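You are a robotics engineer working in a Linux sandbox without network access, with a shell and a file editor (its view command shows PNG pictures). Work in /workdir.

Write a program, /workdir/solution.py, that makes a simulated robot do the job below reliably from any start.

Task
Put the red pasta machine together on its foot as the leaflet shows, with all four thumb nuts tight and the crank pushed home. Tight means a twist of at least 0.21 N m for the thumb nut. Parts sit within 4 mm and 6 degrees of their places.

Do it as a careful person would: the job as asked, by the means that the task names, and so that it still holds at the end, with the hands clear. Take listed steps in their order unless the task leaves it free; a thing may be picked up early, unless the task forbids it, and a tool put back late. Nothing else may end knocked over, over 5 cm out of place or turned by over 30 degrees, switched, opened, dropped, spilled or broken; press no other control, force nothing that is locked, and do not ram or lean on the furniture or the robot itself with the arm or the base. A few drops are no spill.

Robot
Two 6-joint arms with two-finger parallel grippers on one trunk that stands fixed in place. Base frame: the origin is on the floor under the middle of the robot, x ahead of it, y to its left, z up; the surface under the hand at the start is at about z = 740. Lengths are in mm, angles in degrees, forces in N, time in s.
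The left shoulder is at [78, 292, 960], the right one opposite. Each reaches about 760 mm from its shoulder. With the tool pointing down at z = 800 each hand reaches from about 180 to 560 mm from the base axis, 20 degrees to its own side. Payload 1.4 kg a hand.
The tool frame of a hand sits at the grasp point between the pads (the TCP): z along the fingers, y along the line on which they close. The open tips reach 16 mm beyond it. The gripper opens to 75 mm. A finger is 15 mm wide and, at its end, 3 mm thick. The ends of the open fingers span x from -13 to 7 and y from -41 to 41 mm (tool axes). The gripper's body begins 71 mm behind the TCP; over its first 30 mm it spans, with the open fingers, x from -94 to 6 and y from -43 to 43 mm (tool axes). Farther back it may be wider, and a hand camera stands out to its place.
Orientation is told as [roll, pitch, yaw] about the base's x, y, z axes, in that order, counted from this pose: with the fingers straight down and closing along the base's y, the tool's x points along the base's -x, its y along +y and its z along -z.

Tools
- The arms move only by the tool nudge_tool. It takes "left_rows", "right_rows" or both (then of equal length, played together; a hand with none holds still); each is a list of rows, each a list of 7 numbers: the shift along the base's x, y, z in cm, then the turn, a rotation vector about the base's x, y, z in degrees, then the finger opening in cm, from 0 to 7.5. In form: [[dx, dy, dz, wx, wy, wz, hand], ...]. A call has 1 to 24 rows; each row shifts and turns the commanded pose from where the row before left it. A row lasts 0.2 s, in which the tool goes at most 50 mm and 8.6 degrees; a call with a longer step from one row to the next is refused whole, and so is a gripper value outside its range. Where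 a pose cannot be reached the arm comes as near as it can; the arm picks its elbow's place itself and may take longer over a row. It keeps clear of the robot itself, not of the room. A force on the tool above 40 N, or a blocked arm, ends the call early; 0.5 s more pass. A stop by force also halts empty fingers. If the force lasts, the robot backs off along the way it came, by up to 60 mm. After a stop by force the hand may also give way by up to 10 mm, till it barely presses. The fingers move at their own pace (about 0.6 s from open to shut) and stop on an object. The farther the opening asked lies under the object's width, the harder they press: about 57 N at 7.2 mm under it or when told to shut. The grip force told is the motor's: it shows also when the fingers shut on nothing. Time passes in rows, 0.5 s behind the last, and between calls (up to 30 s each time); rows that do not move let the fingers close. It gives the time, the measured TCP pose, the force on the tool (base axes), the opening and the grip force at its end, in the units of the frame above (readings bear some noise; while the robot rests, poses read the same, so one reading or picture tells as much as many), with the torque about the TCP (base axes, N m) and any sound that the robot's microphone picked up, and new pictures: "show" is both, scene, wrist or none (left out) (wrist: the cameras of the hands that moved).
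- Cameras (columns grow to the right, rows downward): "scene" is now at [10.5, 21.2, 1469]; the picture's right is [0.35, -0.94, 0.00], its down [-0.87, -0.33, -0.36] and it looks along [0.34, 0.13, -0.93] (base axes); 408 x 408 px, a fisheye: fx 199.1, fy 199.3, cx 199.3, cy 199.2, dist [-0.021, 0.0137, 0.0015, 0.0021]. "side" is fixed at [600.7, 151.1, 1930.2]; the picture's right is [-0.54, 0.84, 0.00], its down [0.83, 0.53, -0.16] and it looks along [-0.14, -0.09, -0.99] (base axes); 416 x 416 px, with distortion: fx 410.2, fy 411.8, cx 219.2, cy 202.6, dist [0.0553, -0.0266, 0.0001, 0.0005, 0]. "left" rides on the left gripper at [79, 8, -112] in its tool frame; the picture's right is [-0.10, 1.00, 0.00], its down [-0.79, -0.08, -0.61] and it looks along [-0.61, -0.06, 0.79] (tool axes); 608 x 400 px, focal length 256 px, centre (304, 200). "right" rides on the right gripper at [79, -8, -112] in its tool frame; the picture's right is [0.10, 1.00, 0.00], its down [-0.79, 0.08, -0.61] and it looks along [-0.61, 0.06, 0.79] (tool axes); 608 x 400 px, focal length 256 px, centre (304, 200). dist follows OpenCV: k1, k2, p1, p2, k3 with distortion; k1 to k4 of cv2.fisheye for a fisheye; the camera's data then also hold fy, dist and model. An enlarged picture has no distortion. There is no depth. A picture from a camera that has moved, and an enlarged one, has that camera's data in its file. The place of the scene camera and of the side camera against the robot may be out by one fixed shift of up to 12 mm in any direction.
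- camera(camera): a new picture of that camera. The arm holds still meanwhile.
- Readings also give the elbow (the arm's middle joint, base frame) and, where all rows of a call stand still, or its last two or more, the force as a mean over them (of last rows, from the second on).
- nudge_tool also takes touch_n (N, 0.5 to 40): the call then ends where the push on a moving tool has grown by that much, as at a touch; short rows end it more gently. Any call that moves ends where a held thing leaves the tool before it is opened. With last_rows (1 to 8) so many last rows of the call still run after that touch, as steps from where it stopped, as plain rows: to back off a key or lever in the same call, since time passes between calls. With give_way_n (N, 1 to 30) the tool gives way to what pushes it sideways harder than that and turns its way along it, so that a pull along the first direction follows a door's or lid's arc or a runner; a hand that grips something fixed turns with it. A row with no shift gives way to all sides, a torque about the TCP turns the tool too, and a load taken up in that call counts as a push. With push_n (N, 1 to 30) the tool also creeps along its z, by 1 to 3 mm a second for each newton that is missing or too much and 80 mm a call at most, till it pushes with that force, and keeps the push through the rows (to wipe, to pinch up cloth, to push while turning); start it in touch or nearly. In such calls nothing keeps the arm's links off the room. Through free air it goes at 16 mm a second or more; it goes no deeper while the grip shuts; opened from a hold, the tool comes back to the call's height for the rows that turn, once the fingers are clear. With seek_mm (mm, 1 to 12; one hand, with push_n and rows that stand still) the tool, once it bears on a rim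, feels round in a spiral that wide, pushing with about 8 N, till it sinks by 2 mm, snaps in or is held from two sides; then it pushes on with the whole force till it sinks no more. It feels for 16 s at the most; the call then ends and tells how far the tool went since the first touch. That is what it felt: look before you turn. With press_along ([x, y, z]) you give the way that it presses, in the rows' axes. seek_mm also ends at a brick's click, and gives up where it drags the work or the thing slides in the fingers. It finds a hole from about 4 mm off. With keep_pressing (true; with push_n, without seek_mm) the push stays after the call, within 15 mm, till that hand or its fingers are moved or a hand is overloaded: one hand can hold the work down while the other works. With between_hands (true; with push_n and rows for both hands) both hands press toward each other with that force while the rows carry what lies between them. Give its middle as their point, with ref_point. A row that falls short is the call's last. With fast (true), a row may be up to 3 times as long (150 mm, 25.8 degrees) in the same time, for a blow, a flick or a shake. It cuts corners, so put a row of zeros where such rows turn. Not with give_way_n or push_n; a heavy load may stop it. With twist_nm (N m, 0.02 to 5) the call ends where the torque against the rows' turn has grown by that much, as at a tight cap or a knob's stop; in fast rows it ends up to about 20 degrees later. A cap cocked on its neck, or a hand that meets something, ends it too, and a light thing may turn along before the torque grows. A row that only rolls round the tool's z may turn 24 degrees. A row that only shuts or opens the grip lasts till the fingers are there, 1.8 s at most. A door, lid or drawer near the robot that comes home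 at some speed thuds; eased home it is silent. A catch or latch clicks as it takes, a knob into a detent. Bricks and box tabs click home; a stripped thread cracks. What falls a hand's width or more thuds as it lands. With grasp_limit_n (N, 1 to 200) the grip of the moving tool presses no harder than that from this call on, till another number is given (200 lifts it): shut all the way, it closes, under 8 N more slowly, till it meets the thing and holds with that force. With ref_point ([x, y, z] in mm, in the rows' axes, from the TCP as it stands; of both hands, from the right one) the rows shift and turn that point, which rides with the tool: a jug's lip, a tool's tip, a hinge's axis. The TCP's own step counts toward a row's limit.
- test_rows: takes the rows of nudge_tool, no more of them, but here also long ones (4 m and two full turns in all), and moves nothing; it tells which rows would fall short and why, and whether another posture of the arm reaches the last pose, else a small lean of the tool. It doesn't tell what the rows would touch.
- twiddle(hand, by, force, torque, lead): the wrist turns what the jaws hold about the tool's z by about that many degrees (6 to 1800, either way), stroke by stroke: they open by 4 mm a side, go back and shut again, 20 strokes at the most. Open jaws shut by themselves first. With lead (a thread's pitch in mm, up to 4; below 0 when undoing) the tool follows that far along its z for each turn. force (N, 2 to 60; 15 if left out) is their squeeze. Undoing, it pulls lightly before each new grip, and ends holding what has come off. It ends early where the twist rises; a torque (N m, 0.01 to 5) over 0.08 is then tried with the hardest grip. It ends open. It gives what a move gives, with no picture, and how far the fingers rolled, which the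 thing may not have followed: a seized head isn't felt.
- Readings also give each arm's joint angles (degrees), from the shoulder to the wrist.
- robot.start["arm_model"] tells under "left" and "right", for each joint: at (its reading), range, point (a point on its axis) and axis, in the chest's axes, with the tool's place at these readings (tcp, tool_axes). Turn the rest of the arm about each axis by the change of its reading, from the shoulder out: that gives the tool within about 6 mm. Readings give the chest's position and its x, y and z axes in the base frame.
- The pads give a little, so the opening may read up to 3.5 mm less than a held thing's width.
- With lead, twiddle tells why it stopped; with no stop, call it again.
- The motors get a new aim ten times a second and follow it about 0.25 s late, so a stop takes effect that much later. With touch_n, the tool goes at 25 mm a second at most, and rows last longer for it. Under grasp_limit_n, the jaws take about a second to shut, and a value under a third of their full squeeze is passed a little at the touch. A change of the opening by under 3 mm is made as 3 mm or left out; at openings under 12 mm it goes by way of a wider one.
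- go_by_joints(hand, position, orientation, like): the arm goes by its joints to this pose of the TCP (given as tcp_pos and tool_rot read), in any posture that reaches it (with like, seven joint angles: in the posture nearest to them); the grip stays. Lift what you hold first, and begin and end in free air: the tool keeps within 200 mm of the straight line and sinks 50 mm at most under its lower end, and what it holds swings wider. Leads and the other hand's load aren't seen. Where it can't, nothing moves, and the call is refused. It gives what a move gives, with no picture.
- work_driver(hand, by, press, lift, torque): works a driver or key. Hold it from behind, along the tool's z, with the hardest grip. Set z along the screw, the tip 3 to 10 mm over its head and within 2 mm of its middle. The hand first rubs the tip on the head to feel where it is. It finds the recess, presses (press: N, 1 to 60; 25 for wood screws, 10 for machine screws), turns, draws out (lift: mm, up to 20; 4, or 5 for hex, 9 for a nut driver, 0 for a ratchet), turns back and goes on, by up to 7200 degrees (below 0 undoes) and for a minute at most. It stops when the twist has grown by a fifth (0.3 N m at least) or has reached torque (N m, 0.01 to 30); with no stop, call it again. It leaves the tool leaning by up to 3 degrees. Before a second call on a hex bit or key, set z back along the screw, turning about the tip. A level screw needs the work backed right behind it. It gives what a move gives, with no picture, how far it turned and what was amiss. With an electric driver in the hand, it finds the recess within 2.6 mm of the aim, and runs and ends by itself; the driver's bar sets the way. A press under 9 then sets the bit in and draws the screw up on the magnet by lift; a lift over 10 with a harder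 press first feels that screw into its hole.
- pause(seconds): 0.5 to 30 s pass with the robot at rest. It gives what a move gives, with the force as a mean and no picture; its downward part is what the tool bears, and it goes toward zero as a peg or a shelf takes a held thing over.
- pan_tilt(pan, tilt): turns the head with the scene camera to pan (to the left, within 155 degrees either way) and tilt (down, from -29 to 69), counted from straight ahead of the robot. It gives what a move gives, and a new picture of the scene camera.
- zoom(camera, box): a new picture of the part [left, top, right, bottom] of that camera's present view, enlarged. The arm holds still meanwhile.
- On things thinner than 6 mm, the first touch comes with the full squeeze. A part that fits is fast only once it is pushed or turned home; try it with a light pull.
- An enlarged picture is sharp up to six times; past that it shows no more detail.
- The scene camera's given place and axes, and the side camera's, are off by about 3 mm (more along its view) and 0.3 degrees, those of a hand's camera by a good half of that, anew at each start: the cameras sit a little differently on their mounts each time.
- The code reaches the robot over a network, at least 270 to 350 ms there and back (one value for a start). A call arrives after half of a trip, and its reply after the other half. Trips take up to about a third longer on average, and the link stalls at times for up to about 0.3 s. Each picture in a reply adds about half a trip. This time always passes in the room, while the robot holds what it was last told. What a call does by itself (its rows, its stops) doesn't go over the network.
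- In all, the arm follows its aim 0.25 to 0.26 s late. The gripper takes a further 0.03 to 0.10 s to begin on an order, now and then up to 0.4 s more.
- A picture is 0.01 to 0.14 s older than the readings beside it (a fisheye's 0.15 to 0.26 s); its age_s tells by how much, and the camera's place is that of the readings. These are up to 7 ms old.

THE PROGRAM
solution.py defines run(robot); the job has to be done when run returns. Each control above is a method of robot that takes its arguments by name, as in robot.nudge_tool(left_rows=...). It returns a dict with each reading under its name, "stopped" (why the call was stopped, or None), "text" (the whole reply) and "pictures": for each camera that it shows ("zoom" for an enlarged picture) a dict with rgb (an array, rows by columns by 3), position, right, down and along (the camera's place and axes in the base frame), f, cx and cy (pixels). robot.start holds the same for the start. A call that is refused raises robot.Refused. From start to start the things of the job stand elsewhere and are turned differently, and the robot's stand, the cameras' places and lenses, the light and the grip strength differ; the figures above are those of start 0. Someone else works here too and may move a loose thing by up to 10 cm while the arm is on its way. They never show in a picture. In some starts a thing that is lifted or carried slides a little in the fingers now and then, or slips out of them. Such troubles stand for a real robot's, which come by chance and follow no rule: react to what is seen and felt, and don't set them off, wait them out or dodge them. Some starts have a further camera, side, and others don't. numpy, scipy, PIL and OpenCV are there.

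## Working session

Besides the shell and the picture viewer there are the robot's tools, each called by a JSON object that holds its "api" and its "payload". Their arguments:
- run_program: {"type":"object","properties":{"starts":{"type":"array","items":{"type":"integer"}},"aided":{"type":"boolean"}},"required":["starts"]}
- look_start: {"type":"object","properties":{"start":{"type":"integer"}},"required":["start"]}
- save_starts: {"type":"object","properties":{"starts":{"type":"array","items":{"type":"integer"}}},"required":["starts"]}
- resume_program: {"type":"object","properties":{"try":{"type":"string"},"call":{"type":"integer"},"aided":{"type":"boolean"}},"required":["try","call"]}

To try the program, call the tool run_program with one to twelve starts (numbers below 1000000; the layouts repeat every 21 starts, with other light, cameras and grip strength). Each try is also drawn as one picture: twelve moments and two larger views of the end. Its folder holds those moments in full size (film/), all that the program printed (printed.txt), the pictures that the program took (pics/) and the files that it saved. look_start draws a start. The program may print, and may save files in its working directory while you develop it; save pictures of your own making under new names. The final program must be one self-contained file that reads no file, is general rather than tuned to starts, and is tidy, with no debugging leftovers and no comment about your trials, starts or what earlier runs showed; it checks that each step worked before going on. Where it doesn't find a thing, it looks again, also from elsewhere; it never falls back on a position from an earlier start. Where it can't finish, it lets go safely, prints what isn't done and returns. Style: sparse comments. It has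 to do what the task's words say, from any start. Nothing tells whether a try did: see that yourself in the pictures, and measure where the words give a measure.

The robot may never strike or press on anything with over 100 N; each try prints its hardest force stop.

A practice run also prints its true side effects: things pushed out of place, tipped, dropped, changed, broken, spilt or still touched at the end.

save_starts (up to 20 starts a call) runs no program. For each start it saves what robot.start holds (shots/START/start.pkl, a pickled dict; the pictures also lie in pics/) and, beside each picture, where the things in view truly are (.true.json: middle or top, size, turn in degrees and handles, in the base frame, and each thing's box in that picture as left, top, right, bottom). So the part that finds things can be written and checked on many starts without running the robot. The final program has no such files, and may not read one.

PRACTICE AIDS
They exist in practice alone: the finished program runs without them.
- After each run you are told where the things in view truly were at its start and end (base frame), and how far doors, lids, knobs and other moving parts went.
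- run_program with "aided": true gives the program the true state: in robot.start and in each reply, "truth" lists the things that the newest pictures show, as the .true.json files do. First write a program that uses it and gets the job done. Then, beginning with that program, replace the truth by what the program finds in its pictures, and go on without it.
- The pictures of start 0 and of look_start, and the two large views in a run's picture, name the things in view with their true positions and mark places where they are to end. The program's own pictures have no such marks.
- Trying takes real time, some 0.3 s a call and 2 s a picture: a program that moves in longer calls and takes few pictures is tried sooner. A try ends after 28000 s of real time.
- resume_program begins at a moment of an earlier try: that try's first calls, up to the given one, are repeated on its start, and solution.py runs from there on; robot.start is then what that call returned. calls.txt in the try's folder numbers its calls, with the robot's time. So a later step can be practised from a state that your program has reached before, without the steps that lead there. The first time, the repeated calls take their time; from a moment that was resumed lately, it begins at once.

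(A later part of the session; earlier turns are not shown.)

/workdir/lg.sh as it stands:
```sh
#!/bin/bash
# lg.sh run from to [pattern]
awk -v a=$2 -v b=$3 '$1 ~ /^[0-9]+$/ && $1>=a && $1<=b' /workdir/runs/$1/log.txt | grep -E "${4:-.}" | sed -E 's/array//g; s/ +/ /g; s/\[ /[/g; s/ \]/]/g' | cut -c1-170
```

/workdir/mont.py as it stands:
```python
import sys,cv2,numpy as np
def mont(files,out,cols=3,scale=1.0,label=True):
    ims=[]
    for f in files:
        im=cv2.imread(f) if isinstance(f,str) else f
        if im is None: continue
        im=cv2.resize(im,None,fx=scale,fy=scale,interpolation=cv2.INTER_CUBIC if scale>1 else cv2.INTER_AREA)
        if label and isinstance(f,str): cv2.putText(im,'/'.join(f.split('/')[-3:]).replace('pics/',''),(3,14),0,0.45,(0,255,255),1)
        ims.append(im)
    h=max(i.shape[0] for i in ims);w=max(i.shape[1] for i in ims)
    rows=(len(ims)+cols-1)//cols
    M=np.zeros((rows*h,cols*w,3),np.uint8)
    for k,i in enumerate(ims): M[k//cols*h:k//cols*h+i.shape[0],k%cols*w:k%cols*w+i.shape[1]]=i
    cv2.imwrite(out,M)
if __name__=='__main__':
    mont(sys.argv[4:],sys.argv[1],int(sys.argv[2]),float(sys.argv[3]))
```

View /workdir/start0/pics/000_side.png

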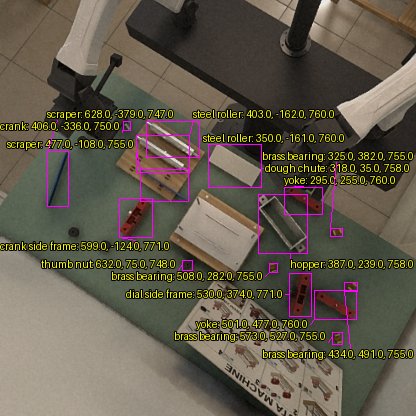

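```bash
cd /workdir && ls runs/014_start1 runs/014_start1/film; ./lg.sh 014_start1 0 125 | head -150
```

```text
runs/014_start1:
calls.txt
ck_0011.pk
ck_0035.pk
ck_0067.pk
ck_0093.pk
ck_0117.pk
ck_0136.pk
ck_0151.pk
ck_0170.pk
ck_0178.pk
film
film.png
log.txt
moves.pk
n
pics
printed.txt
solution.py

runs/014_start1/film:
00_0s.png
01_23s.png
02_45s.png
03_65s.png
04_82s.png
05_99s.png
06_143s.png
07_173s.png
08_204s.png
09_243s.png
10_306s.png
11_360s.png
 11 10 frames [(4122, 236, 142), (3326, 171, -38)]
 11 10 frames [(1684, 190, 1), (2073, 211, 1)]
 11 10 CHECKPOINT 19
 11 10 == dial frame left from [542.84 148.82 770.14] to [333. -55.2 740.] cost 10.2 final 0 rough 0 gap 9 lean 18 18 pinch [30. 0. 47.] [-0. -1. -0.]
 12 23 travel left 13 rows; miss [-0.06 0.63 -0.2 -0.39 -0.15 -0.01] [2.35 -1.16 -3.2] bias [-0.07 -0.16 -0.23 -0.02 -0.26 -0.]
 13 23 fingers [-1.79 1.14 1.58 -0.14 -0.77 0.05] q 0.72 n 1181
 14 23 anchor [-15.46 7.31 -18.51 3.68 1.58 -4.74] q 0.80 n 2206
 15 29 travel left 14 rows; miss [0. 0.46 -0.29 0.17 -0.54 0.23] [-0.38 -1.72 -2.24] bias [-0.07 -0.28 -0.16 -0.06 -0.13 -0.06]
 16 29 anchor [2.3 0.19 1.36 0.34 -0.01 0.4] q 0.81 n 2611
 17 35 travel left 20 rows; miss [0. -0.57 0.56 -0.22 0.03 -0.14] [-1.42 0.81 1.25] bias [-0.07 -0.13 -0.3 -0. -0.14 -0.02]
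 18 35 anchor [0.12 1.24 -0.23 0.12 0.03 0.25] q 0.79 n 2267
 19 40 travel left 16 rows; miss [-0.24 0.38 -0.61 -0.52 -0.13 -0.4] [5.15 0.61 0.19] bias [-0.01 -0.23 -0.15 0.13 -0.1 0.07]
 20 40 spot [(([-0.57, -4.03, 4.99, -0.33, 0.51, -0.08]), 'agree 0.93 q 0.88 shown 0.75')]
 20 40 frames [(2203, 184, 142), (2082, 170, 142)]
 22 43 spot [(([0.44, -2.82, 0.24, -0.14, -0.01, -0.11]), 'agree 0.90 q 0.87 shown 0.66')]
 23 45 pulse [0.42 -0.31 0. -0.71 -0.36 0.24] got [0.16 0.01 -0.12 -0.12 -0.32 0.16]
 24 46 pulse [0.28 -0.26 0. -0.46 0. 0.] got [0.27 0.02 -0.15 -0.05 -0.09 -0.01]
 24 46 at 14 miss in tool [2.05 -0.92 1.31 0.11 -0.22 0.05]
 25 48 at 0 miss in tool [0.06 -0.1 -0.42 0.09 -0.02 0.05]
 26 50 width 21.7 of 22.0
 28 52 load [0.59 -0.01 0.61 0.51 -0.39 0.53] q 0.87 n 1389
 30 62 travel left 37 rows; miss [0.21 0.56 -0.1 0.17 0.21 0.05] [-1.85 0.41 -3.85] bias [-0.06 -0.51 -0.16 0.08 -0.17 0.1]
 31 62 load [-0.28 -0.02 -0.22 0.17 -0.2 -0.16] q 0.88 n 1386
 33 67 set down at [-2.38 2.85 8.88 0.55 0.75 0.09]
 35 71 CHECKPOINT 19
 35 71 == dial frame left from [328.01 -47.45 771.] to [520.57 88.76 788.] cost 5.1 final 1 rough 0 gap 9 lean 18 18 pinch [-30. 0. 47.] [0. 1. 0.]
 37 79 travel left 30 rows; miss [-0.18 0.63 -0.24 -0.09 -0.3 -0.] [0.62 -0.04 -3.7] bias [-0.03 -0.61 0.05 -0.11 -0.06 0.1]
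 38 79 spot [(([2.33, 3.64, 8.45, 0.01, 0.02, -0.4]), 'agree 0.93 q 0.87 shown 0.87')]
 38 79 frames [(2563, 173, 30), (2174, 170, 30)]
 40 82 spot [(([1.05, 0.27, 0.15, 0.07, -0.02, 0.16]), 'agree 0.92 q 0.86 shown 0.82')]
 40 82 at 14 miss in tool [0.97 -1.21 -2.13 0.38 0.32 -0.23]
 41 84 at 0 miss in tool [-0.91 0.13 -0.26 -0. 0.3 -0.03]
 42 85 width 22.0 of 22.0
 44 88 load [0.37 0.02 0.23 -0.07 0.03 -0.16] q 0.88 n 1422
 45 93 travel left 16 rows; miss [-0.1 -0.48 -0.3 0.74 0.23 -0.23] [-1.37 2.52 4.95] bias [0.06 -0.36 -0.04 -0.24 0.04 0.16]
 46 93 anchor [2.41 0.33 4.58 0.42 0.42 -0.57] q 0.76 n 2306
 46 93 load [-0.12 -0.13 -0.15 0.02 0.12 0.03] q 0.87 n 727
 48 95 anchor [-0.59 0.26 1.09 0.05 0.02 0.66] q 0.80 n 2167
 48 95 load [0.67 -0.15 0.56 0.2 0.07 -0.1] q 0.86 n 1215
 48 95 aim [0.3 1.09 5.32 0.46 0.12 -0.45] miss 1.5 down 0.62
 49 98 pulse [0. 0. 0. -0.16 -0.21 0.59] got [-0.09 -0.23 0.45 -0.35 0. 0.35]
 49 98 aim [0.82 1.55 5.31 0.3 0.01 -0.04] miss 1.8 down 0.58
 50 99 pulse [0. 0. 0. 0. -0.37 0.42] got [0.01 0.19 -0.4 0.25 -0.49 0.19]
 50 99 aim [0.04 -0.46 5.35 -0.16 0.26 0.01] miss 0.8 down 0.61
 51 99 anchor [-0.39 0.57 0.23 0.06 -0.01 0.34] q 0.80 n 2237
 51 99 load [-0.51 -0.29 0.31 -0.11 0.02 0.19] q 0.87 n 1212
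 51 99 aim [-0.14 -1.25 5.37 -0.29 0.27 -0.07] miss 1.3 down 0.62
 52 101 pulse [0. 0. 0. 0. 0.32 0.15] got [0.01 0.08 -0.15 0.04 0.07 0.34]
 52 101 aim [0.22 -1.36 5.44 -0.35 0.21 0.27] miss 1.2 down 0.63
 53 103 pulse [0. 0. 0. 0. 0.25 -0.29] got [-0.02 0.24 -0.51 0.23 0.44 -0.01]
 53 103 aim [1.59 0.14 5.92 0.02 -0.01 0.41] miss 1.1 down 0.67
 54 104 pulse [0. 0. 0. 0. -0.26 -0.51] got [0.02 -0.02 0.02 0.03 -0.02 -0.76]
 54 104 aim [1.28 0.47 5.97 0.25 0.03 -0.32] miss 1.1 down 0.68
 55 104 anchor [-0.45 -0.19 0.11 0.04 -0.01 0.1] q 0.80 n 2208
 55 104 load [-0.51 0.03 0.17 0.17 -0.05 0.13] q 0.86 n 1200
 55 104 aim [0.85 0.72 5.88 0.35 -0.03 -0.3] miss 1.2 down 0.66
 56 107 pulse [0. 0. 0. 0. -0.2 0.53] got [-0.09 0.04 -0.11 0.06 -0.41 0.29]
 56 107 aim [0.58 -0.15 5.92 -0.09 0.14 -0.03] miss 0.6 down 0.67
 57 107 anchor [0.22 0.3 0. 0.01 -0.09 0.11] q 0.80 n 2260
 57 107 load [-0.18 -0.1 0.07 -0.09 -0.06 0.07] q 0.87 n 1203
 57 107 aim [0.31 -0.95 5.92 -0.23 0.13 -0.05] miss 0.8 down 0.68
 58 109 pulse [0. 1.38 0. 0. 0. 0.] got [-0.04 0.22 0.77 0.02 0.03 -0.07]
 58 109 gate: at [-2.67 1.13 -0.03 0.27 1.03 -0.05]
 59 111 sink: at [-2. 0.29 104.06 -0.31 -0.4 -0.] force 1.0 [1.9 0.2 0.9]
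 60 113 sink: at [-2.15 0.11 103.78 -0.19 -0.21 -0.07] force 4.0 [-2.3 2.1 1.8]
 61 134 TEXT None ['left_mean force: [-0.43, -0.07, 1.98]', 'right_mean force: [0.05, -0.05, 0.06]', 'the left tool went since the first touch: [4.0, -1.7, -87.9]']
 61 134 seek: at [1.94 -1.59 -89.51 0.53 0.96 0.01] time_s: 133.5
 62 136 sink: at [3.23 -3.2 3.09 -0.27 -0.67 -0.04] force 1.0 [0.6 -0.7 -2.1]
 63 137 sink: at [3.96 -3.22 1.67 -0.38 -0.86 -0.07] force 1.0 [0. 0.1 1.9]
 64 139 sink: at [3.66 -3.32 1.19 -0.37 -0.76 -0.07] force 4.0 [-1.3 0.3 2.]
 67 143 anchor [-1.47 -1.43 1.44 0.26 0.48 -0.07] q 0.81 n 3827
 67 143 seat [1.83 -0.16 -1.21 -0.23 -0.72 0.] q 0.88 n 1174
 67 143 CHECKPOINT 18
 67 143 == crank frame right from [679.69 -124.38 769.75] to [324.8 -497. 740.] cost 11.4 final 0 rough 0 gap 9 lean 36 36 pinch [-16. 0. 47.] [0. 1. 0.]
 68 148 travel left 14 rows; miss [1.12 -0.34 -0.02 -2.45 0.22 1.56] [9.95 -3.36 4.27] bias [-0.21 -0.01 -0.35 0.33 -0.1 -0.21]
 69 152 travel right 13 rows; miss [-0. 0.03 0.09 -0.17 0.06 0.04] [0.45 0.04 -0.6] bias [-0. -0.19 -0.13 -0.12 -0.06 -0.07]
 70 152 fingers [1.39 -0.75 -0.46 0.06 -0.29 -0.02] q 0.72 n 1142
 71 152 anchor [-5.54 -7.29 -8.33 0.84 1.03 -1.28] q 0.81 n 2265
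 72 157 travel right 13 rows; miss [-0.03 0.35 -0.28 0.03 0.01 0.09] [1.01 0.43 -0.83] bias [0.01 -0.27 -0.06 -0.13 -0.06 -0.09]
 73 157 anchor [1.88 0.53 0.69 0.34 0.37 -0.05] q 0.79 n 2845
 74 163 travel right 20 rows; miss [0.04 -0.17 0.17 -0.58 -0.23 -0.16] [0.74 1.37 1.32] bias [-0.01 -0.23 -0.1 0.02 -0.01 -0.05]
 75 163 anchor [-0.27 1.81 1.77 -0.09 0.76 -0.37] q 0.76 n 2626
 76 168 travel right 11 rows; miss [-0.02 0.95 -2.18 0.36 -0.03 -0.45] [4.99 1.04 2.95] bias [-0. -0.47 0.2 -0.07 0. 0.06]
 77 168 spot [(([1.81, 2.26, 5.87, -0.07, 0.22, -0.26]), 'agree 0.96 q 0.86 shown 0.91')]
 77 168 frames [(2752, 217, 0), (2961, 150, 0)]
 79 170 spot [(([-2.12, 2.23, 1.07, -0.02, 0.45, 0.26]), 'agree 0.82 q 0.87 shown 0.95')]
 80 172 pulse [0.24 -0.55 0. 0.36 0. -0.36] got [0.32 -1.11 0.62 0.09 -0.08 -0.27]
 80 172 at 14 miss in tool [-1.07 1.01 -2.26 -0.41 -0.66 0.08]
 82 176 pulse [-0.43 0. 0. -0.22 -1.31 -0.14] got [-0.28 -0.05 0.17 -0.12 -1.19 -0.22]
 83 178 pulse [0. 0. 0. -0.27 0.4 0.] got [0.02 -0.08 0.18 -0.36 0.18 -0.03]
 83 178 at 0 miss in tool [0.32 0.24 -0.62 -0.78 -0.06 0.01]
 84 179 width 22.0 of 22.0
 86 181 load [0.85 -0.11 0.71 0.19 -0.04 0.27] q 0.87 n 1360
 88 190 travel right 29 rows; miss [0.05 -0.68 0.4 0.12 0.13 -0.23] [-1.5 0.58 2.44] bias [-0.01 0.2 -0.75 0.53 0.02 0.07]
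 89 190 load [0.01 -0.01 0.13 -0.12 0.02 0.02] q 0.86 n 1372
 91 195 set down at [-2.68 -2.52 4.86 -0.62 0.74 0.06]
 93 199 CHECKPOINT 18
 93 199 == crank frame right from [327.72 -502.19 771.] to [519.33 -85.23 788.] cost 3.6 final 1 rough 0 gap 9 lean 18 18 pinch [16. 0. 47.] [-0. -1. -0.]
 95 208 travel right 33 rows; miss [-0.06 -0.03 -0.65 0.67 0.15 0.12] [0.35 -1.42 2.68] bias [0. 0.1 -0.43 0.16 -0.01 0.07]
 96 208 spot [(([-0.44, 5.29, 2.08, 0.05, 1.36, -0.18]), 'agree 0.92 q 0.88 shown 1.00')]
 96 208 frames [(2563, 173, -120), (3053, 188, -120)]
 98 211 spot [(([1.38, 1.39, 0.32, 0.11, 0.13, 0.28]), 'agree 0.91 q 0.86 shown 0.99')]
 98 211 at 14 miss in tool [2.01 0.07 1.46 0.36 -0.25 0.27]
 99 213 at 0 miss in tool [-0.89 0.09 0.97 -0.1 -0.24 -0.08]
 100 214 width 22.0 of 22.0
 102 216 load [0.59 0.39 0.47 0. 0.06 -0.14] q 0.85 n 1441
 104 224 travel right 26 rows; miss [-0.03 0.4 -0.73 0.7 0.04 0.01] [-0.4 -0.65 -0.11] bias [-0.01 -0.1 -0.2 -0.11 0.04 0.07]
 105 224 anchor [0.15 0.75 3.7 -0.08 -0.01 -0.21] q 0.76 n 2540
 105 224 load [0.32 0.14 -0.22 0.1 0.49 0.05] q 0.87 n 827
 107 227 anchor [-1.2 0.72 1.43 -0.17 0.39 0.2] q 0.76 n 2507
 107 227 load [-0.53 0.26 0.52 -0.03 -0.43 -0.04] q 0.86 n 1256
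 107 227 aim [-0.04 -0.41 -0.59 -0.1 -0.26 -0.36] miss 0.5 down -0.07
 108 229 pulse [0. -0.77 0. 0. -0.14 -0.25] got [-0.07 -0.41 0.11 -0.12 -0.11 -0.25]
 108 229 aim [0.59 -0.46 2.43 0.1 -0.58 -0.16] miss 0.7 down 0.28
 109 229 anchor [0.27 0.04 0.37 -0.07 0.24 -0.02] q 0.76 n 2554
 109 229 load [0.31 0.23 0.54 -0.13 0.18 0.04] q 0.86 n 1241
 109 229 aim [0.31 -0.32 2.6 -0.02 -0.61 -0.16] miss 0.5 down 0.30
 110 231 pulse [0. 1. 0. 0. 0. 0.] got [-0.15 2.06 -0.83 0.08 -0.03 -0.1]
 110 231 gate: at [1.11 -1.22 -10.77 -0.6 0.59 -0.2]
 111 233 sink: at [1.42 -1.44 79.4 -0.23 0. -0.27] force 1.0 [-0.1 0.3 -3.5]
 112 235 sink: at [0.78 -0.54 45. -0.32 -0.08 -0.09] force 1.0 [0.2 0.7 -3.1]
 113 238 sink: at [0.48 -0.63 7.97 -0.22 -0.07 -0.15] force 1.0 [0.8 -0.4 -3.1]
 114 240 sink: at [0.54 -0.52 0.27 -0.13 -0.27 -0.12] force 1.0 [0.9 1.3 0.2]
 117 243 anchor [0.1 0.23 -1.11 -0.44 -0.17 0.33] q 0.77 n 4584
 117 243 seat [-0.27 -0.32 0.37 -0.13 -0.02 -0.35] q 0.87 n 1112
 117 243 CHECKPOINT 17
 117 243 == chute left from [360.41 67.6 757.81] to [519.95 1.76 792.] cost 8.7 final 1 rough 0 gap 9 lean 36 36 pinch [0. 1.76 12.43] [1. 0. 0.]
 118 248 travel right 16 rows; miss [0.36 -0.4 0.47 -0.17 -0. 0.24] [-0.92 1.59 -0.95] bias [-0.1 -0.16 -0.35 0. 0.05 -0.01]
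 119 252 travel left 12 rows; miss [-0.71 0.31 0.9 -4.09 0.83 -1.25] [10.75 0.73 0.8] bias [-0.04 -0.09 -0.58 0.63 -0.3 0.09]
 120 252 spot [(([4.77, -5.39, 1.65, -1.2 , 0.14, 0.31]), 'agree 0.97 q 0.63 shown 0.66')]
 122 255 spot [(([0.55, 0.19, 0.02, 0.61, -0.02, 0.06]), 'agree 0.97 q 0.50 shown 0.81')]
 123 257 pulse [0.66 0. 0. 3.48 0. 0.95] got [0.1 0.04 -0.1 0.2 -0.05 0.38]
 124 259 pulse [0.54 0. 0. 3.42 0. 0.57] got [0.41 0.01 -0.07 1.21 0.02 0.55]
 124 259 at 14 miss in tool [-8.31 -5.1 2.11 0.37 -2.31 -0.65]
```

```bash
cd /workdir && ls -t v | head -80 | tr '\n' ' '; ls pics | head -30; cat runs/014_start1/printed.txt; cat truth.py
```

```text
a.png b.png plan.txt c.png foot.png crank.png hopper.png thumb_nut.png steel_roller.png scraper.png dough_chute.png brass_bearing.png yoke.png crank_side_frame.png dial_side_frame.png <run_path>.Trouble: stopped in row 5 (right hand): the held thing left the tool; the commanded pose 
left 17 calls 178 sim 359 real 499
import json,glob,pickle,collections,numpy as np
def truth(s):
    out={}
    for f in glob.glob(f'/workdir/shots/{s}/pics/*.true.json'):
        for t in json.load(open(f))['things']:
            out[(t['name'],tuple(t['centre']))]=t
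    return list(out.values())
if __name__=='__main__':
    by=collections.defaultdict(list)
    for s in range(40):
        for t in truth(s): by[t['name']].append((s,t))
    for n,l in by.items():
        print(n,len(l),set(tuple(t['size']) for s,t in l),set(t['tilt'] for s,t in l),set(tuple(t['foot_top_z']) for s,t in l), set(k for s,t in l for k in t))
        c=np.array([t['centre'] for s,t in l]); print('   ',c.min(0),c.max(0))
        print('   ',[(s,int(t['centre'][0]),int(t['centre'][1]),int(t['yaw'])) for s,t in l if s<21 and n not in('brass bearing',)])
    for s in range(40):
        d=pickle.load(open(f'shots/{s}/start.pkl','rb'))
        print(s,d['left_tcp_pos'],d['right_tcp_pos'],d['head pan, tilt'],d['chest position'],list(d['pictures']),d['pictures']['left']['f'],d['pictures']['scene']['f'],d['pictures']['scene']['rgb'].shape,d['pictures']['left']['rgb'].shape)
```

```bash
cd /workdir && ls runs/003_start20/pics | head -40; ls runs/004_start0/pics | head -40; ls /workdir/pics; cat v/plan.txt | head -40
```

```text
000_left.json
000_left.png
000_right.json
000_right.png
000_scene.json
000_scene.png
000_side.json
000_side.png
001_zoom.json
001_zoom.png
002_zoom.json
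002_zoom.png
003_zoom.json
003_zoom.png
004_zoom.json
004_zoom.png
005_scene.json
005_scene.png
006_zoom.json
006_zoom.png
007_zoom.json
007_zoom.png
008_zoom.json
008_zoom.png
009_zoom.json
009_zoom.png
000_left.json
000_left.png
000_right.json
000_right.png
000_scene.json
000_scene.png
000_side.json
000_side.png
004_scene.json
004_scene.png
005_zoom.json
005_zoom.png
006_zoom.json
006_zoom.png
007_zoom.json
007_zoom.png
008_zoom.json
008_zoom.png
4 6s di:L4(18>18) cr:R3(18>18) ch:L9(1>0)R6(27>27) sc:R6(36>36) sc:R~14(27>27)R4(27>27) be:L6(45>45) be:L3(18>18) be:L6(36>36) be:L3(9>9) ro:R2(8>26) ro:R5(0>48) yo:L7(45>45) yo:L9(54>54) nu:R3(27>27) nu:R6(45>45) nu:R2(9>9) nu:R8(45>45) ho:L3(18>18)
5 2s di:R~26(46>45)L4(18>18) cr:R7(9>9)R3(18>18) ch:L6(27>27) sc:R5(34>36) sc:!![ 743. -166.] be:L6(9>9)R3(18>18) be:L3(18>18) be:L6(36>36) be:L7(45>45) ro:R2(9>26) ro:R5(2>48) yo:R3(27>27) yo:L4(18>18) nu:R3(27>27) nu:R6(45>45) nu:R2(9>9) nu:!![ 750. -383.] ho:L3(19>18)
6 4s di:L5(27>27) cr:R5(36>36) ch:L9(1>0)R5(18>18) sc:R5(27>27) sc:R~21(45>45)R3(18>18) be:R4(18>18) be:L4(18>18) be:L5(0>0)R3(9>9) be:L3(18>18) ro:R2(8>15) ro:R5(1>48) yo:L9(54>54) yo:!![491. 490.] nu:R3(18>18) nu:R5(36>36) nu:R3(18>18) nu:R5(36>36) ho:L3(27>27)
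7 3s di:L4(18>18) cr:R10(35>36)R3(18>18) ch:L7(27>27) sc:R~20(45>45)L6(36>36) sc:R~20(45>45)L4(27>27) be:L6(9>9)R3(18>18) be:L3(18>18) be:L6(36>36) be:L3(9>9) ro:R2(4>26) ro:R5(0>48) yo:L7(45>45) yo:L3(27>27) nu:R3(27>27) nu:R6(45>45) nu:!![667. -42.] nu:!![742. -37.] ho:L3(19>18)
8 2s di:L4(18>18) cr:R11(45>45)R4(18>18) ch:!![404.  25.] sc:R6(37>36) sc:R3(26>27) be:L6(45>45) be:L3(18>18) be:L8(36>36) be:L8(54>54) ro:R2(7>26) ro:R10(45>62) yo:L5(45>45) yo:L3(18>18) nu:R3(27>27) nu:R6(45>45) nu:R2(9>9) nu:!![623.  13.] ho:L3(18>18)
9 3s di:L10(9>9)R5(36>36) cr:R3(18>18) ch:R7(0>0) sc:R4(19>18) sc:!![ 642. -155.] be:R3(9>9) be:L5(27>27) be:L5(0>0)R3(9>9) be:L4(27>27) ro:R1(5>12) ro:R5(0>48) yo:R3(18>18) yo:L4(36>36) nu:R3(27>27) nu:R5(36>36) nu:!![ 776. -365.] nu:!![ 758. -453.] ho:L4(37>36)
10 2s di:L5(36>36) cr:R3(27>27) ch:!![ 674. -145.] sc:R5(27>27) sc:R5(18>18) be:L6(0>0)R3(18>18) be:L4(27>27) be:L8(54>54) be:L3(18>18) ro:R2(8>15) ro:R5(1>48) yo:L5(0>0)R3(18>18) yo:L3(27>27) nu:R3(27>27) nu:R5(36>36) nu:R2(9>9) nu:R5(36>36) ho:R3(18>18)
11 2s di:L4(18>18) cr:R8(27>27)R3(18>18) ch:L7(27>27) sc:R6(36>36) sc:R4(27>27) be:L6(18>18)R3(18>18) be:L3(18>18) be:L6(36>36) be:L3(18>18) ro:R2(8>26) ro:R5(0>48) yo:R5(45>45) yo:L~15(54>54)L3(18>18) nu:R3(27>27) nu:R6(45>45) nu:R6(45>45) nu:!![ 744. -446.] ho:L3(27>27)
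12 4s di:L~16(45>45)L4(18>18) cr:R3(27>27) ch:L7(27>27) sc:R7(46>45) sc:R13(45>45)L4(18>18) be:L5(36>36) be:L3(18>18) be:L6(27>27) be:L8(27>27)L3(9>9) ro:R2(17>30) ro:R5(7>48) yo:L4(36>36) yo:L3(18>18) nu:R4(36>36) nu:R5(0>0)L3(27>27) nu:R7(45>45) nu:!![713.  18.] ho:L3(19>18)
13 4s di:L4(18>18) cr:R~17(46>45)L4(27>27) ch:L7(18>18) sc:R8(13>9)L5(27>27) sc:R7(45>45) be:L4(27>27) be:L3(9>9) be:L4(18>18) be:L3(9>9) ro:L2(18>22) ro:R5(1>48) yo:L4(36>36) yo:L5(45>45) nu:L4(36>36) nu:R5(9>9)L3(18>18) nu:R3(27>27) nu:R6(45>45) ho:L3(18>18)
14 4s di:L5(36>36) cr:R~16(46>45)R3(18>18) ch:R6(9>9) sc:R3(18>18) sc:R3(9>9) be:L5(0>0)R3(9>9) be:L5(36>36) be:L5(0>0)R3(9>9) be:L4(27>27) ro:R1(1>12) ro:R5(1>48) yo:L5(9>9)R3(18>18) yo:L4(36>36) nu:R2(18>18) nu:R4(36>36) nu:R1(0>0) nu:!![ 771. -427.] ho:R3(27>27)
15 4s di:R6(45>45) cr:R~17(63>63)R3(27>27) ch:L10(0>0)R7(27>27) sc:R5(33>36) sc:R6(36>36) be:L6(0>0)R3(18>18) be:L3(18>18) be:L7(45>45) be:L3(18>18) ro:R2(7>26) ro:R5(2>48) yo:L10(54>54) yo:L~13(36>36)L3(18>18) nu:R3(27>27) nu:R6(45>45) nu:R5(36>36) nu:R10(45>45) ho:L3(27>27)
16 4s di:L~16(45>45)L4(18>18) cr:!![ 752. -101.] ch:L13(9>9)L6(27>27) sc:L6(27>27) sc:R5(36>36) be:L5(36>36) be:L3(18>18) be:L5(27>27) be:L3(9>9) ro:R2(19>30) ro:R5(2>48) yo:L7(36>36) yo:L~16(54>54)L3(18>18) nu:R4(27>27) nu:R7(27>27)L3(27>27) nu:R6(45>45) nu:!![618. -41.] ho:L3(18>18)
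17 3s di:R~25(63>63)L4(18>18) cr:R6(45>45) ch:R7(27>27) sc:R7(38>36) sc:!![691. -70.] be:R5(36>36) be:L3(18>18) be:L6(9>9)R3(18>18) be:L11(36>36)L3(18>18) ro:R2(7>26) ro:R5(0>48) yo:L5(45>45) yo:L3(18>18) nu:R3(27>27) nu:R6(45>45) nu:R2(9>9) nu:R4(36>36) ho:L3(27>27)
18 3s di:L4(18>18) cr:R13(46>45)R3(18>18) ch:R6(27>27) sc:R5(31>36) sc:!![732.   1.] be:R6(36>36) be:L3(18>18) be:L6(36>36) be:L8(27>27)L3(9>9) ro:R2(8>26) ro:R5(1>48) yo:L5(45>45) yo:L3(18>18) nu:R3(27>27) nu:R6(45>45) nu:R2(9>9) nu:!![ 730. -496.] ho:L3(19>18)
19 4s di:L8(0>0)R5(36>36) cr:R~11(18>18)R3(18>18) ch:R5(9>9) sc:R3(19>18) sc:R5(36>36) be:R4(27>27) be:L5(27>27) be:L5(0>0)R3(9>9) be:L14(54>54)R3(18>18) ro:R1(1>12) ro:R5(1>48) yo:L5(0>0)R3(18>18) yo:L4(36>36) nu:R2(18>18) nu:R4(36>36) nu:R5(36>36) nu:!![ 774. -347.] ho:L4(37>36)
20 4s di:L4(18>18) cr:R~19(54>54)R4(27>27) ch:L6(27>27) sc:L8(36>36) sc:R7(36>36) be:L5(36>36) be:L3(18>18) be:L5(27>27) be:L5(27>27) ro:R2(19>30) ro:R5(1>48) yo:L4(36>36) yo:L3(18>18) nu:R4(36>36) nu:R5(0>0)L3(27>27) nu:R2(18>18) nu:R6(36>36) ho:L3(18>18)
```

```bash
cd /workdir && python mont.py v/a.png 3 1 runs/003_start20/pics/00[1-46-9]_zoom.png
```

```text
(no output)
```

View /workdir/v/a.png

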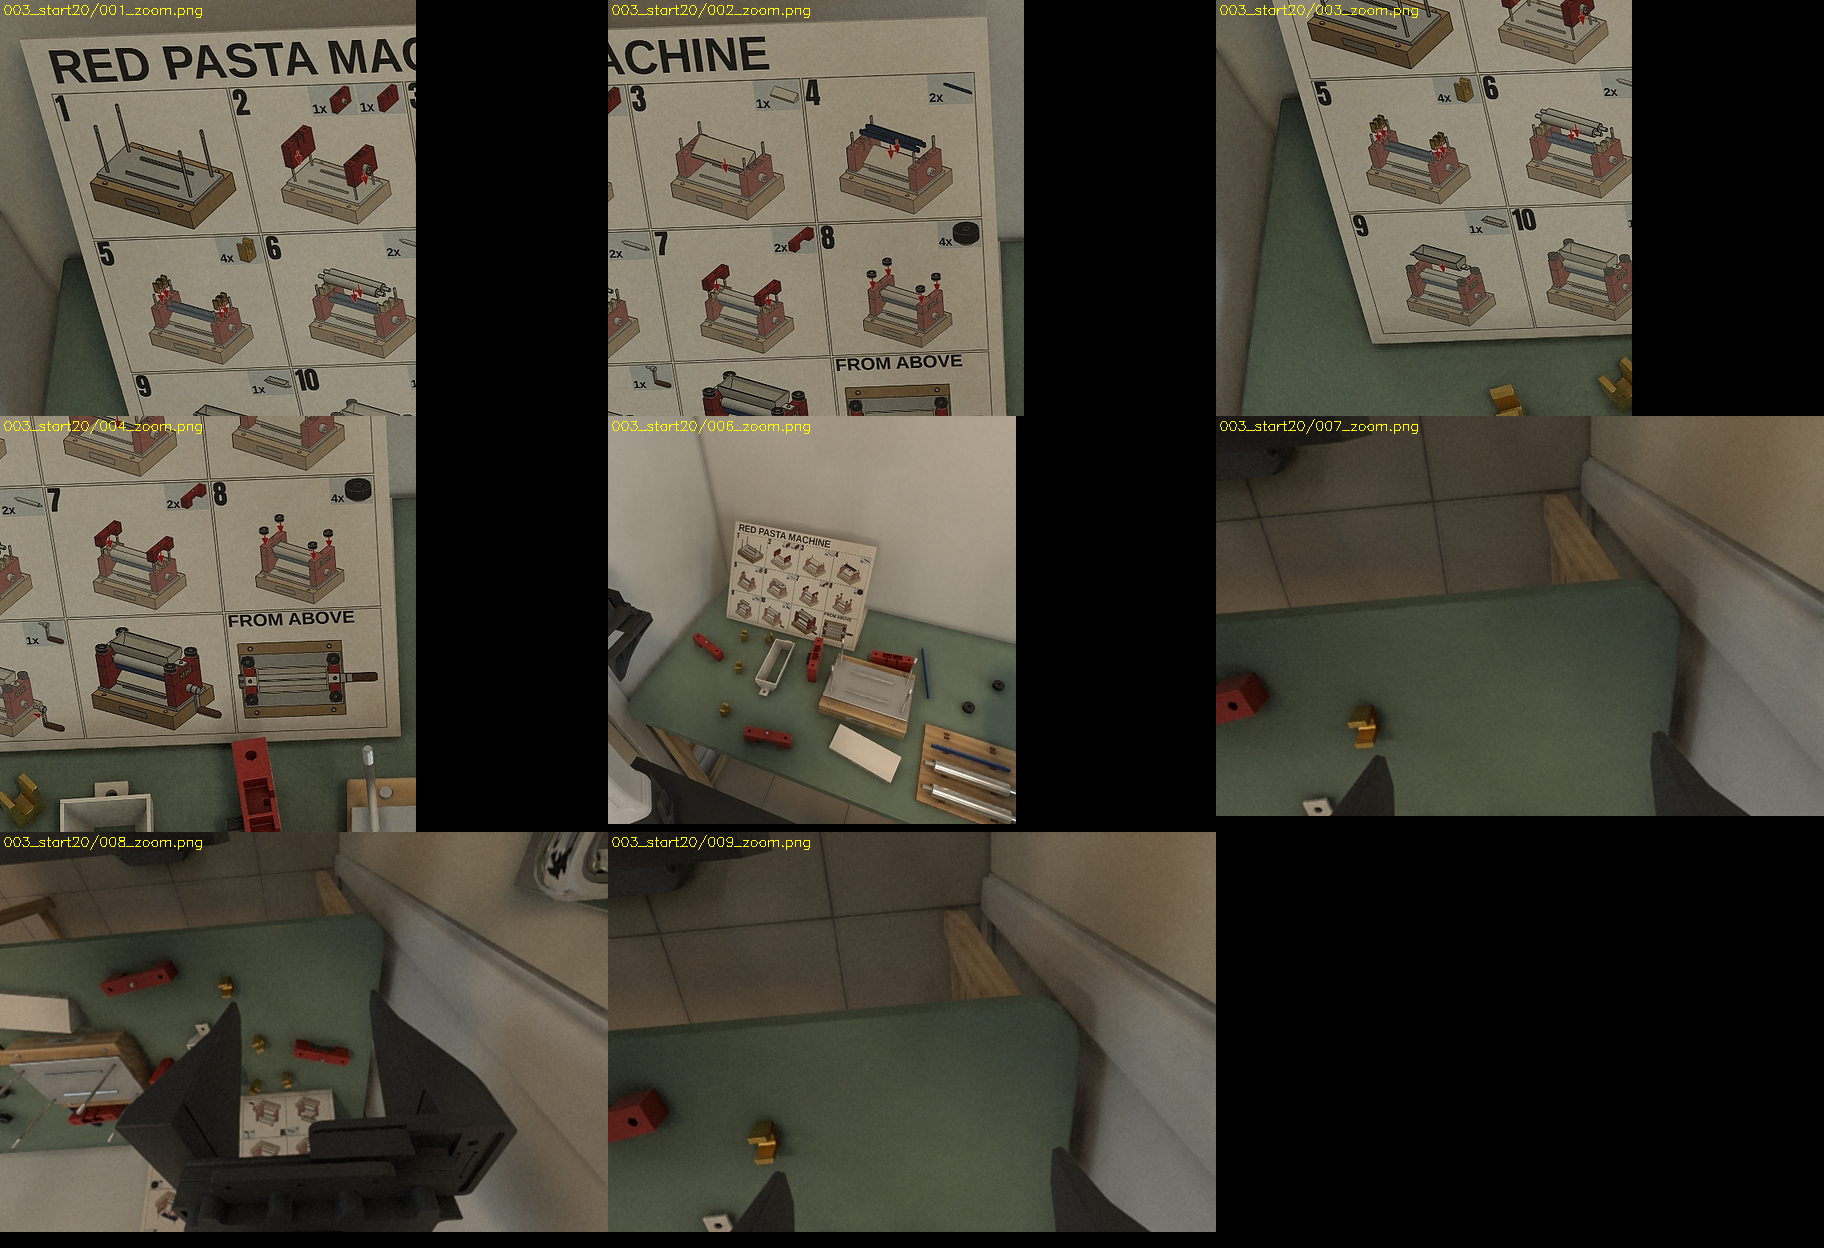

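```bash
cd /workdir && grep -h TEXT runs/01[234]*/log.txt | cut -c1-420 | sort | uniq | head -30; ./lg.sh 014_start1 125 180 | head -70
```

```text
   1     4   TEXT None ["left joints allow a turn about the tool's z of: [120.0, -120.0]"]
   1     5   TEXT None ["left joints allow a turn about the tool's z of: [120.0, -120.0]"]
   2     9   TEXT None ["right joints allow a turn about the tool's z of: [120.0, -120.0]"]
   2    10   TEXT None ["right joints allow a turn about the tool's z of: [120.0, -120.0]"]
  12    23   TEXT None ["left joints allow a turn about the tool's z of: [120.0, -120.0]"]
  12    24   TEXT None ["left joints allow a turn about the tool's z of: [110.0, -130.0]"]
  12    24   TEXT None ["left joints allow a turn about the tool's z of: [120.0, -120.0]"]
  15    29   TEXT None ["left joints allow a turn about the tool's z of: [30.0, -210.0]"]
  15    29   TEXT None ["left joints allow a turn about the tool's z of: [40.0, -200.0]"]
  15    30   TEXT None ["left joints allow a turn about the tool's z of: [40.0, -200.0]"]
  17    35   TEXT None ["left joints allow a turn about the tool's z of: [160.0, -80.0]"]
  17    35   TEXT None ["left joints allow a turn about the tool's z of: [170.0, -70.0]"]
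  17    36   TEXT None ["left joints allow a turn about the tool's z of: [170.0, -70.0]"]
  19    38   TEXT None ["left joints allow a turn about the tool's z of: [150.0, -80.0]"]
  19    40   TEXT None ["left joints allow a turn about the tool's z of: [140.0, -100.0]"]
  19    40   TEXT None ["left joints allow a turn about the tool's z of: [90.0, -150.0]"]
  19    41   TEXT None ["left joints allow a turn about the tool's z of: [40.0, -200.0]"]
  21    41   TEXT None ["left joints allow a turn about the tool's z of: [150.0, -80.0]"]
  21    43   TEXT None ["left joints allow a turn about the tool's z of: [140.0, -100.0]"]
  21    43   TEXT None ["left joints allow a turn about the tool's z of: [90.0, -150.0]"]
  21    44   TEXT None ["left joints allow a turn about the tool's z of: [40.0, -200.0]"]
  23    44   TEXT None ["left joints allow a turn about the tool's z of: [150.0, -80.0]"]
  23    45   TEXT None ["left joints allow a turn about the tool's z of: [140.0, -100.0]"]
  23    45   TEXT None ["left joints allow a turn about the tool's z of: [90.0, -150.0]"]
  23    46   TEXT None ["left joints allow a turn about the tool's z of: [40.0, -200.0]"]
  24    45   TEXT None ["left joints allow a turn about the tool's z of: [150.0, -80.0]"]
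  24    47   TEXT None ["left joints allow a turn about the tool's z of: [140.0, -100.0]"]
  24    47   TEXT None ["left joints allow a turn about the tool's z of: [90.0, -150.0]"]
  24    48   TEXT None ["left joints allow a turn about the tool's z of: [40.0, -200.0]"]
  25    47   TEXT None ["left joints allow a turn about the tool's z of: [150.0, -80.0]"]
 126 262 pulse [0.68 0. 0. 2.25 0. 0.89] got [1.08 -0.06 0.07 0.65 0.08 1.25]
 127 264 pulse [-0.56 0. 0. 1.55 -0.44 -0.37] got [-0.84 0.1 -0.11 0.34 -0.31 -0.92]
 127 264 at 0 miss in tool [-5.33 -0.89 1.59 0.34 -1.48 -0.1]
 128 266 width 50.9 of 52.0
 130 268 load [-6. -0.5 0.71 3.15 -0.22 -0.42] q 0.59 n 1509
 131 274 travel left 22 rows; miss [-1.95 0.63 -1.91 0.9 -3.95 0.1] [8.34 -2.22 6.94] bias [0.43 -0.37 -0.36 1.31 -0.43 0.52]
 132 274 load [-0.02 -0.07 0.03 0.04 -0.07 -0.] q 0.63 n 1420
 134 280 set down at [5.35 -3.32 4.91 -2.47 1.41 0.13]
 136 284 CHECKPOINT 17
 136 284 == chute right from [335.79 -2.56 757.75] to [519.95 1.76 792.] cost 8.2 final 1 rough 0 gap 9 lean 36 36 pinch [0. -1.76 12.43] [-1. -0. -0.]
 137 288 travel left 16 rows; miss [2.19 -0.37 0.14 -2.19 0.17 2.36] [8.95 -8.41 3.22] bias [0.7 -0.77 0.21 1.26 0.12 0.21]
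 138 293 travel right 15 rows; miss [-0.15 0.07 -0.03 -0.14 0.22 0.06] [1.58 -0.81 -0.32] bias [-0.06 -0.17 -0.34 0.04 -0.01 -0.02]
 139 293 spot [(([12.79, -7.17, -12.92, -2.12, 2.45, -4.01]), 'agree -0.70 q 0.31 shown 0.55')]
 139 293 LOST the chute is gone
 140 298 travel right 15 rows; miss [0.01 0.34 -0.45 0.01 -0.37 -0.18] [1.8 0.73 1.17] bias [-0.07 -0.26 -0.23 0.04 0.08 0.02]
 141 301 travel left 10 rows; miss [1.14 -0.46 2.61 -4.08 0.78 0.88] [5.31 -5.2 -1.22] bias [0.42 -0.66 -0.09 1.56 -0.07 -0.01]
 142 305 travel right 10 rows; miss [0.37 0.12 0.24 -0.26 0.55 0.24] [1.21 0.83 -1.59] bias [-0.16 -0.26 -0.29 0.1 -0.05 -0.04]
 151 306 found [('chute', ([390.6 , 42.98, 757.82]))] missing []
 151 306 CHECKPOINT 17
 151 306 == chute right from [390.6 42.98 757.82] to [330. 25. 740.] cost 14.5 final 0 rough 0 gap 3 lean 0 0 pinch [0. 0. 13.] [-1. -0. -0.]
 152 318 TEXT None ['left_mean force: [-0.31, 0.61, -0.24]', 'right_mean force: [-3.11, -3.33, 0.16]']
 153 319 travel right 22 rows; miss [-0.04 0.74 -1.1 0.61 -0.11 -0.06] [0.44 0.39 -1.47] bias [-0.15 -0.44 -0.02 -0.05 -0.02 -0.02]
 154 319 spot [(([-3.86, -0.74, 4.51, 0.36, 0.78, -0.21]), 'agree 0.91 q 0.88 shown 1.00')]
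 156 322 spot [(([-0.61, 1.05, 0.53, -1.24, -1.07, 0.22]), 'agree 0.83 q 0.89 shown 1.00')]
 157 324 pulse [0.61 -0.28 0. 0. 1.29 -0.25] got [0.52 -0.58 -0.08 0.05 0.82 -0.13]
 158 325 pulse [0. 0.33 0. 0. 0.28 0.] got [-0.04 -0.05 0.48 -0.06 0.18 0.07]
 158 325 at 14 miss in tool [1.24 0.72 -1.39 -0.25 -0.57 -0.]
 160 329 pulse [0.41 0. 0. 0.61 0.88 0.28] got [0.26 -0. -0.02 0.77 1.14 -0.02]
 161 330 pulse [0. 0. 0. 0. -0.77 -0.36] got [-0.07 0.02 -0.07 0.06 -0.63 -0.18]
 161 330 at 0 miss in tool [0.89 -0.56 0.05 -0.18 0.63 -0.29]
 162 332 width 51.3 of 52.0
 164 334 load [0.02 -0.74 -1.54 0.68 1.06 -0.18] q 0.87 n 1046
 165 337 travel right 5 rows; miss [-0.25 0.13 0.67 -0.74 -0.1 -0.02] [0.39 -2.04 -3.7] bias [-0.13 -0.65 -0.11 0.1 0.05 -0.13]
 166 337 load [0.04 -0.02 0.31 0. -0.44 -0.02] q 0.86 n 1055
 168 342 set down at [3.71 2.36 4.22 0.51 -0.64 -0.24]
 170 346 CHECKPOINT 17
 170 346 == chute right from [333.51 27.2 757.75] to [519.95 1.76 792.] cost 8.2 final 1 rough 0 gap 9 lean 36 36 pinch [0. -1.76 12.43] [-1. -0. -0.]
 171 349 travel right 10 rows; miss [0.02 0.1 0.36 -0.43 0.1 -0.23] [-0.52 -0.79 -1.91] bias [-0.06 -0.68 -0.07 0.22 0.06 -0.07]
 172 349 spot [(([2.47, 0.42, 4.47, -0.51, -1.26, -0.15]), 'agree 0.91 q 0.87 shown 0.84')]
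 174 352 spot [(([-0.95, 0.8 , -0.88, 0.05, 0.07, 0.12]), 'agree 0.80 q 0.74 shown 0.99')]
 175 354 pulse [0.34 0.55 0. 0. 0. 0.2] got [0.3 0.54 -0.14 0.11 -0.03 0.17]
 175 354 at 14 miss in tool [-0.62 -0.95 -0.06 -0.09 -0.05 0.14]
 176 356 at 0 miss in tool [-0.69 -1.77 -0.45 0.24 -0.14 -0.1]
 177 358 width 51.7 of 52.0
 178 359 TEXT stopped in row 5 (right hand): the held thing left the tool; the commanded pose is now the measured one ['stopped in row 5 (right hand): the held thing left
 178 359 TROUBLE stopped in row 5 (right hand): the held thing left the tool; the commanded pose is now the measured one
 178 359 Traceback (most recent call last):
 178 359 CHECKPOINT 17
```

```bash
cd /workdir && ls runs/014_start1/n | tail -14 | tr '\n' ' '; python mont.py v/a.png 3 1 runs/014_start1/n/0154_spot.jpg runs/014_start1/n/0164_load.jpg runs/014_start1/n/0172_spot.jpg runs/014_start1/n/0174_spot.jpg runs/014_start1/n/0130_load.jpg runs/014_start1/film/11_360s.png; grep -h 'out of reach\|robot.s body' runs/014*/log.txt | head -3 | cut -c1-900
```

```text
0139_spot.pk 0151_review.jpg 0154_spot.jpg 0154_spot.pk 0156_spot.jpg 0156_spot.pk 0164_load.jpg 0164_load.pk 0166_load.jpg 0166_load.pk 0172_spot.jpg 0172_spot.pk 0174_spot.jpg 0174_spot.pk   72   136   TEXT None ["right hand out of reach, approached as far as the arm can: row 13 (row 13: the arm would meet the robot's body; short by 17.0 mm and 0.0 degrees)"]
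  74   138   TEXT None ["right hand out of reach, approached as far as the arm can: row 1 (row 1: the arm would meet the robot's body; short by 8.0 mm and 1.0 degrees)"]
  75   143   TEXT None ["right hand out of reach, approached as far as the arm can: row 19 (row 19: the arm would meet the robot's body; short by 3.0 mm and 0.0 degrees)"]
```

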